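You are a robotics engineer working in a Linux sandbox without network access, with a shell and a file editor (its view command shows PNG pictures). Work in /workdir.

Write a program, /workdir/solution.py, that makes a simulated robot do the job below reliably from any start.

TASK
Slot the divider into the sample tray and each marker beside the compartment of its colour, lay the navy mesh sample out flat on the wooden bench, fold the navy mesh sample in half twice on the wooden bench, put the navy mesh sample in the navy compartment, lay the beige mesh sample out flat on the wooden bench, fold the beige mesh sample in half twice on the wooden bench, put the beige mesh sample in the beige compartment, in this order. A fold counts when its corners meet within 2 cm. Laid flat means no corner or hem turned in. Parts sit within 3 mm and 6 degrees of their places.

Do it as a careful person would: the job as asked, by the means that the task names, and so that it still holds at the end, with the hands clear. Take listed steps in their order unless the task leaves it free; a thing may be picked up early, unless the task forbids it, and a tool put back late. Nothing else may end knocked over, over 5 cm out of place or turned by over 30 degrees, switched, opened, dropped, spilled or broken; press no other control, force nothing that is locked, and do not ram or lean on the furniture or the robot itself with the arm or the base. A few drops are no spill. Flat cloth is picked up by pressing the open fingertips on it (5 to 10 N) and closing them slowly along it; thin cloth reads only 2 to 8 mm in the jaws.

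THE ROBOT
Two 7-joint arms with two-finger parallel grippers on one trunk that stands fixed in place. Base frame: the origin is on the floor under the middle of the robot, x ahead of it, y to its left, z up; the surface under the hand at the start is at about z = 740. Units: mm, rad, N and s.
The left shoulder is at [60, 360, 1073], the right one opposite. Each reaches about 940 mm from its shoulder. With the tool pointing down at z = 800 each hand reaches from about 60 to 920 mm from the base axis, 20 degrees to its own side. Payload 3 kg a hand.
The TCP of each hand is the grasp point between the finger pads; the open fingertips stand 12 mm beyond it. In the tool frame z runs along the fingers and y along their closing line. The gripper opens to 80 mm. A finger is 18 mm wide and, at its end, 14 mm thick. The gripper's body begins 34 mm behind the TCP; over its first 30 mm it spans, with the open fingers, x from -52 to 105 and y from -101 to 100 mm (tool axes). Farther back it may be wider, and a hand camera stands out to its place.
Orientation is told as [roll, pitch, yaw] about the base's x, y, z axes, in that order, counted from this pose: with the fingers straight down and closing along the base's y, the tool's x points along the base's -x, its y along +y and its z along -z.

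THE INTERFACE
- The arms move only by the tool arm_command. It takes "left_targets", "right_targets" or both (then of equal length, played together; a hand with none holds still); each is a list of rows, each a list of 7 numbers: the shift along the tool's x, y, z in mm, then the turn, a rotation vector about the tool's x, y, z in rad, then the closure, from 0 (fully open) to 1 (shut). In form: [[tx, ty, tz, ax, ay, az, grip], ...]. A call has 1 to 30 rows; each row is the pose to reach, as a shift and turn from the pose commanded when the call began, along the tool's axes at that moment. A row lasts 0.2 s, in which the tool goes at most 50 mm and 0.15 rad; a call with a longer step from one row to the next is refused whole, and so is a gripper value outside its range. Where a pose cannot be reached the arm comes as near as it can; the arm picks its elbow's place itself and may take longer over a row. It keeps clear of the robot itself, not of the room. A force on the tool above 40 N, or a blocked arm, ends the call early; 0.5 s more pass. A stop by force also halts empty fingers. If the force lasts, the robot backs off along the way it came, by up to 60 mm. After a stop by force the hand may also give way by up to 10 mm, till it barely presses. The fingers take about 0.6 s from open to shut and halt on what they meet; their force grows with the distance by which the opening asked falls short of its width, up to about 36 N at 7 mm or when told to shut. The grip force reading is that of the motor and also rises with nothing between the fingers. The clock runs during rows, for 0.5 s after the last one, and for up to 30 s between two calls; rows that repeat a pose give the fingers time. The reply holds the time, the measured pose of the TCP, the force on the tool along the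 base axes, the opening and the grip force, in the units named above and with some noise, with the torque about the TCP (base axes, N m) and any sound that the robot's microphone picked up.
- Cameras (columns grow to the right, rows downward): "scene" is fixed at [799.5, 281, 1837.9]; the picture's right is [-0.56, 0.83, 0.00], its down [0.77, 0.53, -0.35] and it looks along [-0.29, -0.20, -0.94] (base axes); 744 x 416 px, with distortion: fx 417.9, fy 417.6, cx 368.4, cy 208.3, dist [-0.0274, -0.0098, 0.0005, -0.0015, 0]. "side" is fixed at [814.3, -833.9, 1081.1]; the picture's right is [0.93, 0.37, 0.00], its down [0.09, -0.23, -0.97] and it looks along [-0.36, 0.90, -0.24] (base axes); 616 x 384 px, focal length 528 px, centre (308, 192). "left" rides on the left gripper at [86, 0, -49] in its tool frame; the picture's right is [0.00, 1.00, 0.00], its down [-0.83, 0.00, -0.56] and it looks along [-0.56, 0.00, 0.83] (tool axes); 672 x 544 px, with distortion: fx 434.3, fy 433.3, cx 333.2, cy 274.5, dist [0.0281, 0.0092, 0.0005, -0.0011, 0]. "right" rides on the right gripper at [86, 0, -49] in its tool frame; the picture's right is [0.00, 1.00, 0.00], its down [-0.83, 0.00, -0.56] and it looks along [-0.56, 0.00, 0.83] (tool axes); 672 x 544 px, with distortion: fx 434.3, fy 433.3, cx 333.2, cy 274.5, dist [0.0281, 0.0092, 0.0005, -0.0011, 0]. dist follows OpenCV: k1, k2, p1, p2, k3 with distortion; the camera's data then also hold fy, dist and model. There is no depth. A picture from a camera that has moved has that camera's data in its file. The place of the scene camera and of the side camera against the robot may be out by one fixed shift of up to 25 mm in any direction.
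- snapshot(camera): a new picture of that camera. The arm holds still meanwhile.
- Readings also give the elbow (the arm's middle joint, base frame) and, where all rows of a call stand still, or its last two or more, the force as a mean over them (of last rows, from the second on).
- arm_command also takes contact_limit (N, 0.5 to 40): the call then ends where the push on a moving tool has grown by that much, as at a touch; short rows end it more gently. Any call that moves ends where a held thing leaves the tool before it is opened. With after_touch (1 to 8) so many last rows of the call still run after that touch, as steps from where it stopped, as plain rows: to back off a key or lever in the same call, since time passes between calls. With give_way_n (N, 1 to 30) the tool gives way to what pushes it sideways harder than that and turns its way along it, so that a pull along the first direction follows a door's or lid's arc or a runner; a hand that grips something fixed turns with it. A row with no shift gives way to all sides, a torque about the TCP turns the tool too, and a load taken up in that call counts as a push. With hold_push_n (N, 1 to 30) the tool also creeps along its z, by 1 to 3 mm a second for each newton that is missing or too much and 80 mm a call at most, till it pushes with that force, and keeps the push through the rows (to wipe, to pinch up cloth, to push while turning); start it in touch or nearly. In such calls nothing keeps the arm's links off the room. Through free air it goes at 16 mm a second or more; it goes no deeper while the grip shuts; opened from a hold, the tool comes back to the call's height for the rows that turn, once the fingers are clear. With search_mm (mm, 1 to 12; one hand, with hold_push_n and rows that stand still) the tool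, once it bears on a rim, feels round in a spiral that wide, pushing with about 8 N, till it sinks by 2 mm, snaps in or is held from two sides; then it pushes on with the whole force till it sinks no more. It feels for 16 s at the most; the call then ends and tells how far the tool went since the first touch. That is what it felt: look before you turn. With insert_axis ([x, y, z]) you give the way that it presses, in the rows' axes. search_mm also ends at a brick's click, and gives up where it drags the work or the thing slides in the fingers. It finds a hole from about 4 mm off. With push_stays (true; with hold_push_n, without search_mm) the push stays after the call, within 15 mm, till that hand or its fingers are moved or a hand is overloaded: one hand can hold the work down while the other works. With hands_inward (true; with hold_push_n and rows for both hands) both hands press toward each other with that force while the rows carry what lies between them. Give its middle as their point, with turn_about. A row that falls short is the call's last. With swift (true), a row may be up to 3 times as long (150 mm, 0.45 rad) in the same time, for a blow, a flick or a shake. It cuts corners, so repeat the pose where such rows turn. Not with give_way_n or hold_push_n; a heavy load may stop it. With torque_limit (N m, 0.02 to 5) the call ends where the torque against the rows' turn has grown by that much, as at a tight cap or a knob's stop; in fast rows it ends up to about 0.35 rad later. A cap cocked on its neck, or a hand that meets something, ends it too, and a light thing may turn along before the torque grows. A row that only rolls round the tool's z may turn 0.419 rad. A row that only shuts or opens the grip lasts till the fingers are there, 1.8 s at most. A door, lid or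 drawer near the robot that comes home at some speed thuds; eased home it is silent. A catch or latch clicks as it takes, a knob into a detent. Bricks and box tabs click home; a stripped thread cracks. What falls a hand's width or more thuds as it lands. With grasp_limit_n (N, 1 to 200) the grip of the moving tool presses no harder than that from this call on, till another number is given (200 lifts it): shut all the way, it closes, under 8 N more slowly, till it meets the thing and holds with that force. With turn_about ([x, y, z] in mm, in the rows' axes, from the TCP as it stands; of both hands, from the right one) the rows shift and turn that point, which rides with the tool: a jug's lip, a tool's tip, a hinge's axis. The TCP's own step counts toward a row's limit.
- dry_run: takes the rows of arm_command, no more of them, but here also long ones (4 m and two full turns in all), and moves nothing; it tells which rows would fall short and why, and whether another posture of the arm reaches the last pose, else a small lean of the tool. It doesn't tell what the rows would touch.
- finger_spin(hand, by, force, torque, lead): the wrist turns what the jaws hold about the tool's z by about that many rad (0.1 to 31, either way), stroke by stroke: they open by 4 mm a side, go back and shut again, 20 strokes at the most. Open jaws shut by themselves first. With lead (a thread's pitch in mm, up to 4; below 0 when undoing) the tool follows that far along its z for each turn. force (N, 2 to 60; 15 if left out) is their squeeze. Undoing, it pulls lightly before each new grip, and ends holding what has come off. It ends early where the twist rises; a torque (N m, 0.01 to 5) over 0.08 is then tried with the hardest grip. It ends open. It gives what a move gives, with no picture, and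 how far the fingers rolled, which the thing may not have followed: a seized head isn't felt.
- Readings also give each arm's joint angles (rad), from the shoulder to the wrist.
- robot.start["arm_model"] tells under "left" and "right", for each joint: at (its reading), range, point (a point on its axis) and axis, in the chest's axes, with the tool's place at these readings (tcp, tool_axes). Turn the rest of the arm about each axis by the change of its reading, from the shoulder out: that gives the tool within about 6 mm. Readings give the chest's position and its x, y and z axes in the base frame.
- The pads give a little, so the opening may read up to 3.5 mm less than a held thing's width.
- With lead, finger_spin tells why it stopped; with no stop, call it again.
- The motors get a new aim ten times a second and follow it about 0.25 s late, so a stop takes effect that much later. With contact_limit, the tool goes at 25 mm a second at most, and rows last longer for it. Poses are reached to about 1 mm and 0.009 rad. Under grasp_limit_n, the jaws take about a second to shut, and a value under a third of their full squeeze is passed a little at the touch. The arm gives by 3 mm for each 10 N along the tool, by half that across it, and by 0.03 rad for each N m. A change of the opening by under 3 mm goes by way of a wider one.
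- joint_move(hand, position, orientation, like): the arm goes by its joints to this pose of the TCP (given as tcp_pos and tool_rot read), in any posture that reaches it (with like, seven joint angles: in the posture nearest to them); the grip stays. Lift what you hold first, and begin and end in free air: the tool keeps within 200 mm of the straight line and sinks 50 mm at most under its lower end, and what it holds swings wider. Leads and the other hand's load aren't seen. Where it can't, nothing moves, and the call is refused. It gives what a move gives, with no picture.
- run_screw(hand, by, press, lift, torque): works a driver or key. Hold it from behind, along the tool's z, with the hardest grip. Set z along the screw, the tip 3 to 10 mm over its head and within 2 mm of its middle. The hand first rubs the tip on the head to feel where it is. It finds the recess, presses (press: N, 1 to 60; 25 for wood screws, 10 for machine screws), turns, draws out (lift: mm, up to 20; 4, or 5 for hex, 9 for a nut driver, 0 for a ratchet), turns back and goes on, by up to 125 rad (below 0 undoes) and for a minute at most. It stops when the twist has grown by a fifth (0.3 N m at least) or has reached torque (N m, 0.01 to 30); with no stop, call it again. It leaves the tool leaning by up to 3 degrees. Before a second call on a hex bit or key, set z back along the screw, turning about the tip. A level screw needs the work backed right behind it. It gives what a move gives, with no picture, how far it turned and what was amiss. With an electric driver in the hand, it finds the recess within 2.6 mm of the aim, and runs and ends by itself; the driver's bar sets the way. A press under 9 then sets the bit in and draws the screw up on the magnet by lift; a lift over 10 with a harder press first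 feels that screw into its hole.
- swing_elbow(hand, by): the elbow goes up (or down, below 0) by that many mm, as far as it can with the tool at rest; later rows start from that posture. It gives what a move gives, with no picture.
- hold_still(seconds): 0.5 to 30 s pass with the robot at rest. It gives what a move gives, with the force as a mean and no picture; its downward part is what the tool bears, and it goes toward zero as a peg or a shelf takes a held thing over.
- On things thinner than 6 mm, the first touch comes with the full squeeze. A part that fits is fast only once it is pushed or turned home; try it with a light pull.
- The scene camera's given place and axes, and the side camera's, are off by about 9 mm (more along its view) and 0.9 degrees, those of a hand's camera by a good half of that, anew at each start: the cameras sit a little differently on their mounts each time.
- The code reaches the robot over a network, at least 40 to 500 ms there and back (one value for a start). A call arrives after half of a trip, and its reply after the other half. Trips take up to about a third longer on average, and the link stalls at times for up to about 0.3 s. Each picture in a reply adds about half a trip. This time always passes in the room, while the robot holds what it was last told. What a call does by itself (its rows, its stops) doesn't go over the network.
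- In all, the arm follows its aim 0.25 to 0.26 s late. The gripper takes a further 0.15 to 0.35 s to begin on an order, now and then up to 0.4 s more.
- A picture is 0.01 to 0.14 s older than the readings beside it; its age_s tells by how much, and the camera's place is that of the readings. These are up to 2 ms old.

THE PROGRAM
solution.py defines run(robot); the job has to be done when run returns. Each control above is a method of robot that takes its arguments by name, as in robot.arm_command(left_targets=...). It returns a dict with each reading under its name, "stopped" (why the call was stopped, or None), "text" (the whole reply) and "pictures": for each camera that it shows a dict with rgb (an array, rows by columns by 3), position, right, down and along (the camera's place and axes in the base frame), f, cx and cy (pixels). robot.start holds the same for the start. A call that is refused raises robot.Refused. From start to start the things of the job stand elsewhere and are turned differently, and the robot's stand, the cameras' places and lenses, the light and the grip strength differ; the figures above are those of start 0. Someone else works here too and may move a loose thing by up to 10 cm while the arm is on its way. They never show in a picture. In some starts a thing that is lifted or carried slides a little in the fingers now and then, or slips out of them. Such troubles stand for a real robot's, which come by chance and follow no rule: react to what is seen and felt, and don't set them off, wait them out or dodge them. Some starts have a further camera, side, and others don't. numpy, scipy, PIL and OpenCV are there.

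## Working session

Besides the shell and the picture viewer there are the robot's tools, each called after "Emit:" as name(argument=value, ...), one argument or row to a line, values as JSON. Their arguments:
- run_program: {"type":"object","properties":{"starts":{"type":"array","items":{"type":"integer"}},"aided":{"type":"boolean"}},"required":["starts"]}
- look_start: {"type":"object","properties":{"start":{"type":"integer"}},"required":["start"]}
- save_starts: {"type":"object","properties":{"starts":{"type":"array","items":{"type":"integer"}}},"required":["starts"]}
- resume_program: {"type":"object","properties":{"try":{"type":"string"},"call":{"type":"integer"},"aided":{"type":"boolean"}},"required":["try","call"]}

Start 0 reads:
time: 0.0
left_tcp_pos: [518.3, 267.2, 1021.0]
left_tool_rot: [0.0, 0.0, 0.0]
left_contact_force: [-0.4, -0.1, -0.2]
left_torque: [0.0, -0.02, 0.0]
left_grip_width: 79.9
left_gripper_force: 0.1
left_joint angles: [0.099, -0.176, 0.099, 2.407, 0.023, 0.909, 0.183]
left_elbow: [86.5, 347.0, 1399.2]
right_tcp_pos: [624.5, -208.7, 985.7]
right_tool_rot: [0.0, 0.0, 0.0]
right_contact_force: [0.0, 0.7, 0.1]
right_torque: [0.0, -0.03, 0.02]
right_grip_width: 80.1
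right_gripper_force: 0.2
right_joint angles: [0.183, 0.201, 0.082, 2.039, -0.021, 0.902, 0.276]
right_elbow: [199.9, -326.4, 1365.9]
chest position: [-0.1, -0.0, 1073.0]
chest axes: [[1.0, 0.0004, 0.0], [-0.0004, 1.0, 0.0], [0.0, 0.0, 1.0]]
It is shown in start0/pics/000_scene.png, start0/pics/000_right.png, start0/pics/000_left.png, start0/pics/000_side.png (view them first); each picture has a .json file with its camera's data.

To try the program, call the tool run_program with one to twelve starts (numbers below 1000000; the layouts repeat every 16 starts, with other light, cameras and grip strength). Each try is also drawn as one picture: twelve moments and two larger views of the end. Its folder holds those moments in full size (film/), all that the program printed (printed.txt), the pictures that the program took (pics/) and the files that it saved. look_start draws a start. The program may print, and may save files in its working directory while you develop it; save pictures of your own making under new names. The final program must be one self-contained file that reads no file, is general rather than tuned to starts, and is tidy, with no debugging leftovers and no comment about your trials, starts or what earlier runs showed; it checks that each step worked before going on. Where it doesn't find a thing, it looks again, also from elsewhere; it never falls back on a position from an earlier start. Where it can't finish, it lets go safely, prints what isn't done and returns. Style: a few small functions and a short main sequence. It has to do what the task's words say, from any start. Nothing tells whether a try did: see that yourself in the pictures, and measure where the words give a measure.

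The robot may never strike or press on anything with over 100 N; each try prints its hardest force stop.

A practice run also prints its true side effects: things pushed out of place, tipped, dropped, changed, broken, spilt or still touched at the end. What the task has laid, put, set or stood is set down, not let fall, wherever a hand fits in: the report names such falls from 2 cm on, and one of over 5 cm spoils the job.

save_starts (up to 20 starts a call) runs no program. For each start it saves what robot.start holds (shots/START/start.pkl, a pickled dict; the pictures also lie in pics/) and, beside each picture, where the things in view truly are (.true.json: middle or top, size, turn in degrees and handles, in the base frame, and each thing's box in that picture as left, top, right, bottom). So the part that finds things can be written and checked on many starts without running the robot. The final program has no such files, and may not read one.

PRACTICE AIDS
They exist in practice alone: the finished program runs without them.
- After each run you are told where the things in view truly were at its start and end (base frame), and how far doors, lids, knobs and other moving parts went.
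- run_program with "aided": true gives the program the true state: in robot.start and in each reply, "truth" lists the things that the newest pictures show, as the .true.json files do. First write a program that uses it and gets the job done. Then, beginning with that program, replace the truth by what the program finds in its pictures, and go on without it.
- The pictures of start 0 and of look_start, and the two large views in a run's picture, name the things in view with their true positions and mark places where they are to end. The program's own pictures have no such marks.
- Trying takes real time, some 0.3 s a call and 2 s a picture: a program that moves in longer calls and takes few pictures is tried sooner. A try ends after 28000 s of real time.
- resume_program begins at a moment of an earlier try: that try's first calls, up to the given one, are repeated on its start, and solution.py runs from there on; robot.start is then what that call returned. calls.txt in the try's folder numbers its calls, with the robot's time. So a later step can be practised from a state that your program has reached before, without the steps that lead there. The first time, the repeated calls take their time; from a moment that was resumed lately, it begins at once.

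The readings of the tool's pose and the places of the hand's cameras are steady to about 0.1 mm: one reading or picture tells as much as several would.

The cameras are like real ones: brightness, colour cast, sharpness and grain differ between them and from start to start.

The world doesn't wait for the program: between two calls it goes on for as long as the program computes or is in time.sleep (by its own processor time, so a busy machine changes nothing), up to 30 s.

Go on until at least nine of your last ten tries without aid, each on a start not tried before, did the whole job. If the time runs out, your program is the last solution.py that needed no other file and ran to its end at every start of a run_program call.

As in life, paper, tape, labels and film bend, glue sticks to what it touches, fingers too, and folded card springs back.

```bash
cd /workdir; ls -laR . | head -60; cat start0/pics/*.json; nproc; free -g; python3 -V; python3 -c "import cv2, scipy, numpy; print(cv2.__version__, scipy.__version__, numpy.__version__)"; pip list 2>/dev/null
```

```text
.:
total 16
drwxr-xr-x  4 agent agent 4096 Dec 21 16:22 .
drwxr-xr-x 22 root  root  4096 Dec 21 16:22 ..
drwxr-xr-x  2 agent agent 4096 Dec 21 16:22 pics
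drwxr-xr-x  3 agent agent 4096 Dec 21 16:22 start0

./pics:
total 8
drwxr-xr-x 2 agent agent 4096 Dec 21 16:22 .
drwxr-xr-x 4 agent agent 4096 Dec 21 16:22 ..

./start0:
total 12
drwxr-xr-x 3 agent agent 4096 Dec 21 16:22 .
drwxr-xr-x 4 agent agent 4096 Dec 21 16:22 ..
drwxr-xr-x 2 agent agent 4096 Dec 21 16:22 pics

./start0/pics:
total 1624
drwxr-xr-x 2 agent agent   4096 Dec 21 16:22 .
drwxr-xr-x 3 agent agent   4096 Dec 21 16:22 ..
-rw-r--r-- 1 agent agent    271 Jan  1  1970 000_left.json
-rw-r--r-- 1 agent agent 485806 Jan  1  1970 000_left.png
-rw-r--r-- 1 agent agent    266 Jan  1  1970 000_right.json
-rw-r--r-- 1 agent agent 367819 Jan  1  1970 000_right.png
-rw-r--r-- 1 agent agent    274 Jan  1  1970 000_scene.json
-rw-r--r-- 1 agent agent 456604 Jan  1  1970 000_scene.png
-rw-r--r-- 1 agent agent    195 Jan  1  1970 000_side.json
-rw-r--r-- 1 agent agent 320278 Jan  1  1970 000_side.png
{"position": [432.9, 267.0, 1069.9], "right": [-0.0005, 1.0, 0.0003], "down": [0.8276, 0.0002, 0.5614], "along": [0.5614, 0.0005, -0.8276], "f": 434.3, "cx": 333.2, "cy": 274.5, "fy": 433.3, "dist": [0.0281, 0.0092, 0.0005, -0.0011, 0], "model": "radial", "age_s": 0.028}{"position": [538.6, -209.9, 1033.6], "right": [-0.0001, 1.0, 0.0], "down": [0.8273, 0.0, 0.5617], "along": [0.5617, 0.0001, -0.8273], "f": 434.3, "cx": 333.2, "cy": 274.5, "fy": 433.3, "dist": [0.0281, 0.0092, 0.0005, -0.0011, 0], "model": "radial", "age_s": 0.036}{"position": [799.5, 281.0, 1837.9], "right": [-0.564, 0.8258, 0.0], "down": [0.7726, 0.5277, -0.3529], "along": [-0.2914, -0.199, -0.9357], "f": 417.9, "cx": 368.4, "cy": 208.3, "fy": 417.6, "dist": [-0.0274, -0.0098, 0.0005, -0.0015, 0], "model": "radial", "age_s": 0.065}{"position": [814.3, -833.9, 1081.1], "right": [0.9272, 0.3745, 0.0], "down":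 [0.0913, -0.226, -0.9698], "along": [-0.3632, 0.8993, -0.2437], "f": 527.5, "cx": 308.0, "cy": 192.0, "age_s": 0.097}2
               total        used        free      shared  buff/cache   available
Mem:               3           0           3           0           0           3
Swap:              0           0           0
Python 3.13.15
4.12.0 1.16.1 2.3.5
```

View /workdir/start0/pics/000_scene.png

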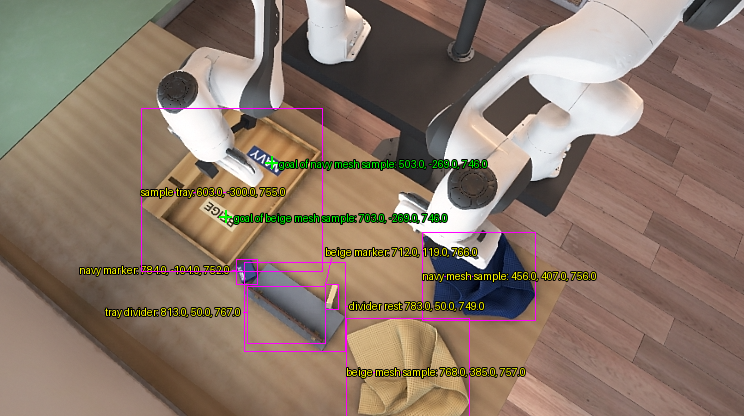

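View /workdir/start0/pics/000_right.png

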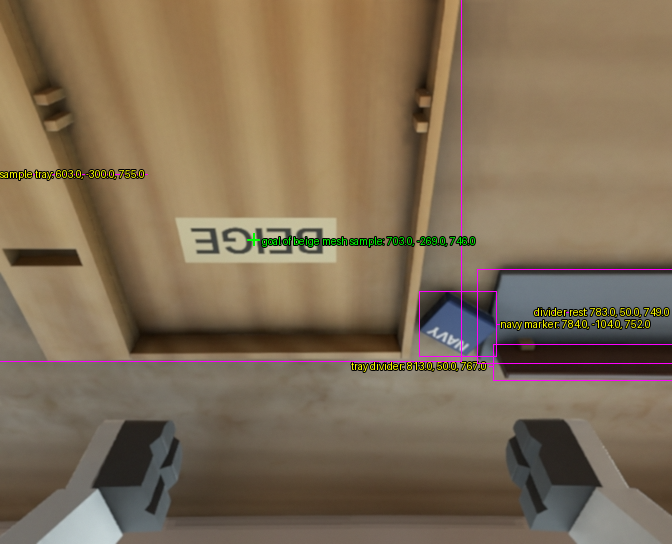

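View /workdir/start0/pics/000_left.png

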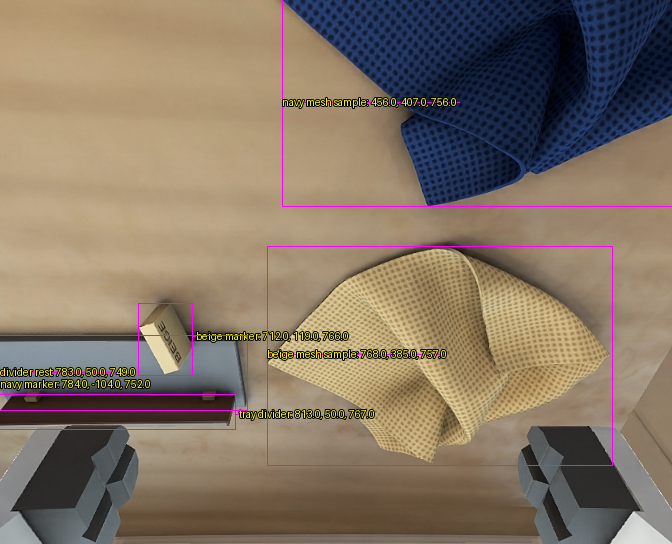

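View /workdir/start0/pics/000_side.png

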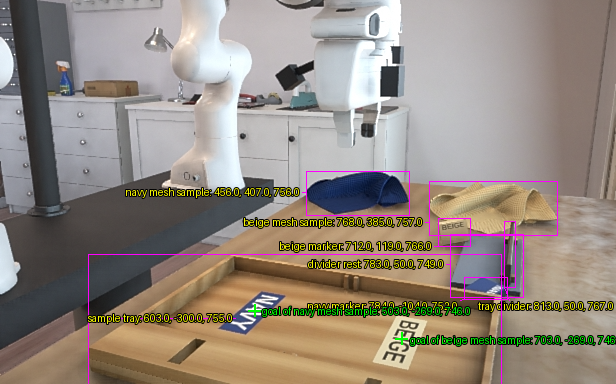

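Emit:
save_starts(
  starts=[0,1,2,3,4,5,6,7,8,9,10,11,12,13,14,15],
)

```text
shots/0: start.pkl, pics/000_scene.true.json, pics/000_right.true.json, pics/000_left.true.json, pics/000_side.true.json
shots/1: start.pkl, pics/000_scene.true.json, pics/000_right.true.json, pics/000_left.true.json, pics/000_side.true.json
shots/2: start.pkl, pics/000_scene.true.json, pics/000_right.true.json, pics/000_left.true.json, pics/000_side.true.json
shots/3: start.pkl, pics/000_scene.true.json, pics/000_right.true.json, pics/000_left.true.json, pics/000_side.true.json
shots/4: start.pkl, pics/000_scene.true.json, pics/000_right.true.json, pics/000_left.true.json, pics/000_side.true.json
shots/5: start.pkl, pics/000_scene.true.json, pics/000_right.true.json, pics/000_left.true.json, pics/000_side.true.json
shots/6: start.pkl, pics/000_scene.true.json, pics/000_right.true.json, pics/000_left.true.json, pics/000_side.true.json
shots/7: start.pkl, pics/000_scene.true.json, pics/000_right.true.json, pics/000_left.true.json, pics/000_side.true.json
shots/8: start.pkl, pics/000_scene.true.json, pics/000_right.true.json, pics/000_left.true.json, pics/000_side.true.json
shots/9: start.pkl, pics/000_scene.true.json, pics/000_right.true.json, pics/000_left.true.json, pics/000_side.true.json
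shots/10: start.pkl, pics/000_scene.true.json, pics/000_right.true.json, pics/000_left.true.json, pics/000_side.true.json
shots/11: start.pkl, pics/000_scene.true.json, pics/000_right.true.json, pics/000_left.true.json, pics/000_side.true.json
shots/12: start.pkl, pics/000_scene.true.json, pics/000_right.true.json, pics/000_left.true.json, pics/000_side.true.json
shots/13: start.pkl, pics/000_scene.true.json, pics/000_right.true.json, pics/000_left.true.json, pics/000_side.true.json
shots/14: start.pkl, pics/000_scene.true.json, pics/000_right.true.json, pics/000_left.true.json, pics/000_side.true.json
shots/15: start.pkl, pics/000_scene.true.json, pics/000_right.true.json, pics/000_left.true.json, pics/000_side.true.json
```

```bash
cd /workdir; ls shots/0 shots/0/pics; cat shots/0/pics/000_scene.true.json; echo; python3 -c "
import pickle
s=pickle.load(open('shots/0/start.pkl','rb'))
for k,v in s.items():
    if k=='pictures':
        for c,p in v.items(): print(c,{a:(b.shape if a=='rgb' else b) for a,b in p.items()})
    else: print(k,':',v)
"
```

```text
shots/0:
pics
start.pkl

shots/0/pics:
000_left.json
000_left.png
000_left.true.json
000_right.json
000_right.png
000_right.true.json
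000_scene.json
000_scene.png
000_scene.true.json
000_side.json
000_side.png
000_side.true.json
{"time_s": 0.0, "things": [{"name": "tray divider", "centre": [813.0, 50.0, 767.0], "size": [231.0, 8.0, 36.0], "yaw": -90.0, "tilt": 0, "foot_top_z": [749.0, 785.0], "box": [247, 286, 325, 343]}, {"name": "navy marker", "centre": [784.0, -104.0, 752.0], "size": [50.0, 14.0, 42.0], "yaw": -119.0, "tilt": 94, "foot_top_z": [740.0, 763.0], "box": [236, 259, 257, 284]}, {"name": "beige marker", "centre": [712.0, 119.0, 766.0], "size": [50.0, 14.0, 42.0], "yaw": -161.0, "tilt": 13, "foot_top_z": [740.0, 792.0], "box": [325, 284, 338, 309]}, {"name": "navy mesh sample", "centre": [456.0, 407.0, 756.0], "corners": [[313.0, 394.0, 754.0], [442.0, 225.0, 742.0], [584.0, 343.0, 755.0], [432.0, 551.0, 743.0]], "top_z": 805.0, "box": [422, 232, 535, 320]}, {"name": "wooden bench", "top": [723.0, -160.0, 740.0], "size": [1530.0, 810.0], "yaw": -90.0}, {"name": "navy compartment", "top": [503.0, -269.0, 746.0], "size": [228.0, 188.0], "yaw": -90.0}, {"name": "beige mesh sample", "centre": [768.0, 385.0, 757.0], "corners": [[628.0, 363.0, 745.0], [769.0, 202.0, 742.0], [897.0, 328.0, 752.0], [747.0, 532.0, 759.0]], "top_z": 804.0, "box": [346, 318, 469, 423]}, {"name": "beige compartment", "top": [703.0, -269.0, 746.0], "size": [228.0, 188.0], "yaw": -90.0}, {"name": "sample tray", "centre": [603.0, -300.0, 755.0], "size": [310.0, 410.0, 30.0], "yaw": -90.0, "tilt": 0, "foot_top_z": [740.0, 770.0], "box": [141, 108, 322, 271]}, {"name": "divider rest", "centre": [783.0, 50.0, 749.0], "size": [250.0, 100.0, 19.0], "yaw": -90.0, "tilt": 0, "foot_top_z": [740.0, 759.0], "box": [244, 262, 345, 351]}]}
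stopped : None
text : time: 0.0
left_tcp_pos: [518.3, 267.2, 1021.0]
left_tool_rot: [0.0, 0.0, 0.0]
left_contact_force: [-0.4, -0.1, -0.2]
left_torque: [0.0, -0.02, 0.0]
left_grip_width: 79.9
left_gripper_force: 0.1
left_joint angles: [0.099, -0.176, 0.099, 2.407, 0.023, 0.909, 0.183]
left_elbow: [86.5, 347.0, 1399.2]
right_tcp_pos: [624.5, -208.7, 985.7]
right_tool_rot: [0.0, 0.0, 0.0]
right_contact_force: [0.0, 0.7, 0.1]
right_torque: [0.0, -0.03, 0.02]
right_grip_width: 80.1
right_gripper_force: 0.2
right_joint angles: [0.183, 0.201, 0.082, 2.039, -0.021, 0.902, 0.276]
right_elbow: [199.9, -326.4, 1365.9]
chest position: [-0.1, -0.0, 1073.0]
chest axes: [[1.0, 0.0004, 0.0], [-0.0004, 1.0, 0.0], [0.0, 0.0, 1.0]]
time : 0.0
left_tcp_pos : [518.3, 267.2, 1021.0]
left_tool_rot : [0.0, 0.0, 0.0]
left_contact_force : [-0.4, -0.1, -0.2]
left_torque : [0.0, -0.02, 0.0]
left_grip_width : 79.9
left_gripper_force : 0.1
left_joint angles : [0.099, -0.176, 0.099, 2.407, 0.023, 0.909, 0.183]
left_elbow : [86.5, 347.0, 1399.2]
right_tcp_pos : [624.5, -208.7, 985.7]
right_tool_rot : [0.0, 0.0, 0.0]
right_contact_force : [0.0, 0.7, 0.1]
right_torque : [0.0, -0.03, 0.02]
right_grip_width : 80.1
right_gripper_force : 0.2
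right_joint angles : [0.183, 0.201, 0.082, 2.039, -0.021, 0.902, 0.276]
right_elbow : [199.9, -326.4, 1365.9]
chest position : [-0.1, -0.0, 1073.0]
chest axes : [[1.0, 0.0004, 0.0], [-0.0004, 1.0, 0.0], [0.0, 0.0, 1.0]]
scene {'position': array([ 799.5,  281. , 1837.9]), 'right': array([-0.564 ,  0.8258,  0.    ]), 'down': array([ 0.7726,  0.5277, -0.3529]), 'along': array([-0.2914, -0.199 , -0.9357]), 'f': 417.9, 'cx': 368.4, 'cy': 208.3, 'fy': 417.6, 'dist': array([-0.0274, -0.0098,  0.0005, -0.0015,  0.    ]), 'model': 'radial', 'age_s': 0.065, 'rgb': (416, 744, 3)}
right {'position': array([ 538.6, -209.9, 1033.6]), 'right': array([-1.e-04,  1.e+00,  0.e+00]), 'down': array([0.8273, 0.    , 0.5617]), 'along': array([ 5.617e-01,  1.000e-04, -8.273e-01]), 'f': 434.3, 'cx': 333.2, 'cy': 274.5, 'fy': 433.3, 'dist': array([ 0.0281,  0.0092,  0.0005, -0.0011,  0.    ]), 'model': 'radial', 'age_s': 0.036, 'rgb': (544, 672, 3)}
left {'position': array([ 432.9,  267. , 1069.9]), 'right': array([-5.e-04,  1.e+00,  3.e-04]), 'down': array([8.276e-01, 2.000e-04, 5.614e-01]), 'along': array([ 5.614e-01,  5.000e-04, -8.276e-01]), 'f': 434.3, 'cx': 333.2, 'cy': 274.5, 'fy': 433.3, 'dist': array([ 0.0281,  0.0092,  0.0005, -0.0011,  0.    ]), 'model': 'radial', 'age_s': 0.028, 'rgb': (544, 672, 3)}
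side {'position': array([ 814.3, -833.9, 1081.1]), 'right': array([0.9272, 0.3745, 0.    ]), 'down': array([ 0.0913, -0.226 , -0.9698]), 'along': array([-0.3632,  0.8993, -0.2437]), 'f': 527.5, 'cx': 308.0, 'cy': 192.0, 'age_s': 0.097, 'rgb': (384, 616, 3)}
arm_model : {'left': {'at': [0.09948, -0.17663, 0.09913, 2.40733, 0.02199, 0.91019, 0.18378], 'range': [[-2.86234, 2.86234], [-1.72788, 1.72788], [-2.86234, 2.86234], [0.10472, 3.03687], [-2.86234, 2.86234], [-0.57596, 3.12414], [-3.64774, 2.07694]], 'point': [[60.0, 360.0, 0.0], [60.0, 360.0, 0.0], [4.7, 365.5, 311.1], [84.3, 349.4, 325.5], [431.9, 283.0, 155.0], [431.9, 283.0, 155.0], [518.4, 267.0, 48.0]], 'axis': [[0.0, 0.0, -1.0], [0.0992, 0.9951, 0.0], [0.1749, -0.0174, -0.9844], [0.1957, 0.9805, 0.0174], [-0.7764, 0.1441, 0.6136], [0.1824, 0.9832, 0.0], [-0.0001, 0.0, 1.0]], 'slides': [False, False, False, False, False, False, False], 'tcp': [518.4, 267.0, -52.0], 'tool_axes': [[-1.0, -0.0003, -0.0001], [-0.0003, 1.0, 0.0], [0.0001, 0.0, -1.0]]}, 'right': {'at': [0.18326, 0.20141, 0.08133, 2.03889, -0.02077, 0.90164, 0.27576], 'range': [[-2.86234, 2.86234], [-1.72788, 1.72788], [-2.86234, 2.86234], [0.10472, 3.03687], [-2.86234, 2.86234], [-0.57596, 3.12414], [-3.64774, 2.07694]], 'point': [[60.0, -360.0, 0.0], [60.0, -360.0, 0.0], [122.2, -348.5, 309.6], [200.2, -327.2, 293.2], [539.7, -232.8, 119.8], [539.7, -232.8, 119.8], [624.4, -208.8, 12.8]], 'axis': [[0.0, 0.0, 1.0], [-0.1823, 0.9832, 0.0], [0.1968, 0.0365, 0.9798], [-0.26, 0.9655, 0.0163], [0.7549, 0.2137, -0.6201], [-0.2725, 0.9622, 0.0], [0.0003, 0.0, -1.0]], 'slides': [False, False, False, False, False, False, False], 'tcp': [624.5, -208.8, -87.2], 'tool_axes': [[-1.0, -0.0003, -0.0003], [-0.0003, 1.0, 0.0], [0.0003, 0.0, -1.0]]}}
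```

```bash
cd /workdir; mkdir -p v; python3 -c "
import pickle,cv2,numpy as np
for g in range(4):
    ims=[]
    for i in range(4*g,4*g+4):
        s=pickle.load(open(f'shots/{i}/start.pkl','rb'))
        im=s['pictures']['scene']['rgb'][:,:,::-1].copy()
        print(i,{c:(p['rgb'].shape,round(p['f'])) for c,p in s['pictures'].items()},s['pictures']['scene']['position'],s['left_tcp_pos'],s['right_tcp_pos'],s['chest position'])
        im=cv2.resize(im,(744,int(744*im.shape[0]/im.shape[1])))
        c=np.zeros((560,744,3),np.uint8); c[:im.shape[0]]=im[:560]
        cv2.putText(c,str(i),(10,30),0,1,(0,0,255),2)
        ims.append(c)
    cv2.imwrite(f'v/sc{g}.png',np.vstack([np.hstack(ims[:2]),np.hstack(ims[2:])]))
"
```

```text
0 {'scene': ((416, 744, 3), 418), 'right': ((544, 672, 3), 434), 'left': ((544, 672, 3), 434), 'side': ((384, 616, 3), 528)} [ 799.5  281.  1837.9] [518.3, 267.2, 1021.0] [624.5, -208.7, 985.7] [-0.1, -0.0, 1073.0]
1 {'scene': ((416, 744, 3), 483), 'right': ((544, 672, 3), 434), 'left': ((544, 672, 3), 434), 'side': ((384, 616, 3), 528)} [ 865.1  -47.2 1839.3] [525.2, 126.7, 1052.9] [458.6, -234.7, 1060.5] [0.2, -0.0, 1073.2]
2 {'scene': ((416, 744, 3), 521), 'right': ((544, 672, 3), 434), 'left': ((544, 672, 3), 434), 'side': ((384, 616, 3), 528)} [ 657.4  190.2 2221.4] [534.0, 219.4, 1007.4] [607.0, -249.0, 1068.1] [0.1, 0.0, 1072.9]
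3 {'scene': ((416, 744, 3), 440), 'right': ((544, 672, 3), 434), 'left': ((544, 672, 3), 434), 'side': ((384, 616, 3), 511)} [ 788.1 -346.3 1818.9] [675.2, 108.6, 1079.4] [495.3, -325.9, 984.1] [0.2, 0.3, 1073.0]
4 {'scene': ((416, 744, 3), 420), 'right': ((544, 672, 3), 434), 'left': ((544, 672, 3), 434), 'side': ((384, 616, 3), 528)} [ 836.1  224.3 1829. ] [456.5, 281.1, 1012.1] [633.3, -259.4, 1033.3] [0.1, 0.0, 1072.8]
5 {'scene': ((416, 744, 3), 402), 'right': ((544, 672, 3), 434), 'left': ((544, 672, 3), 434), 'side': ((384, 616, 3), 528)} [ 731.7  345.3 1810.2] [511.3, 228.9, 992.8] [574.3, -178.9, 1082.3] [-0.1, -0.0, 1073.1]
6 {'scene': ((416, 744, 3), 374), 'right': ((544, 672, 3), 434), 'left': ((544, 672, 3), 434), 'side': ((384, 616, 3), 528)} [ 660.  -503.6 1814.6] [630.9, 115.9, 986.8] [399.8, -373.1, 1011.4] [0.0, 0.0, 1072.9]
7 {'scene': ((416, 744, 3), 425), 'right': ((544, 672, 3), 434), 'left': ((544, 672, 3), 434), 'side': ((384, 616, 3), 528)} [ 629.2 -195.4 1870.2] [546.3, 269.8, 1027.2] [561.5, -274.0, 1019.2] [-0.1, -0.0, 1073.0]
8 {'scene': ((416, 744, 3), 374), 'right': ((544, 672, 3), 434), 'left': ((544, 672, 3), 434), 'side': ((384, 616, 3), 528)} [ 542.7 -281.2 1852.1] [614.3, 184.6, 1065.1] [605.4, -284.2, 1046.9] [-0.1, -0.0, 1073.1]
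9 {'scene': ((416, 744, 3), 404), 'right': ((544, 672, 3), 434), 'left': ((544, 672, 3), 434), 'side': ((384, 616, 3), 528)} [ 557.9 -328.9 1837.2] [535.1, 236.7, 1062.5] [617.2, -270.3, 986.5] [-0.1, 0.0, 1072.9]
10 {'scene': ((416, 744, 3), 448), 'right': ((544, 672, 3), 434), 'left': ((544, 672, 3), 434), 'side': ((384, 616, 3), 528)} [ 656.6   -9.8 1877.1] [534.9, 336.2, 1021.3] [525.9, -228.0, 1019.0] [-0.1, -0.2, 1072.9]
11 {'scene': ((416, 744, 3), 374), 'right': ((544, 672, 3), 434), 'left': ((544, 672, 3), 434), 'side': ((384, 616, 3), 528)} [ 626.  -400.5 1807.2] [605.9, 270.9, 1025.3] [513.0, -176.3, 993.0] [-0.2, 0.0, 1072.9]
12 {'scene': ((416, 744, 3), 402), 'right': ((544, 672, 3), 434), 'left': ((544, 672, 3), 434), 'side': ((384, 616, 3), 528)} [ 804.1  175.6 1858.7] [549.3, 264.1, 1069.6] [556.4, -201.5, 984.4] [0.2, -0.1, 1072.9]
13 {'scene': ((416, 744, 3), 379), 'right': ((544, 672, 3), 434), 'left': ((544, 672, 3), 434), 'side': ((384, 616, 3), 448)} [ 643.5 -242.8 1858.6] [655.6, 197.2, 1084.3] [643.2, -252.1, 1078.9] [-0.2, -0.2, 1073.0]
14 {'scene': ((416, 744, 3), 416), 'right': ((544, 672, 3), 434), 'left': ((544, 672, 3), 434), 'side': ((384, 616, 3), 432)} [ 756.1  226.3 1837.4] [597.2, 205.1, 1024.0] [600.8, -332.4, 1085.6] [0.1, -0.1, 1073.0]
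15 {'scene': ((416, 744, 3), 552), 'right': ((544, 672, 3), 434), 'left': ((544, 672, 3), 434), 'side': ((384, 616, 3), 497)} [ 342.9 -238.7 2202.1] [564.6, 298.6, 1039.1] [610.2, -215.6, 1077.1] [0.0, 0.0, 1072.9]
```

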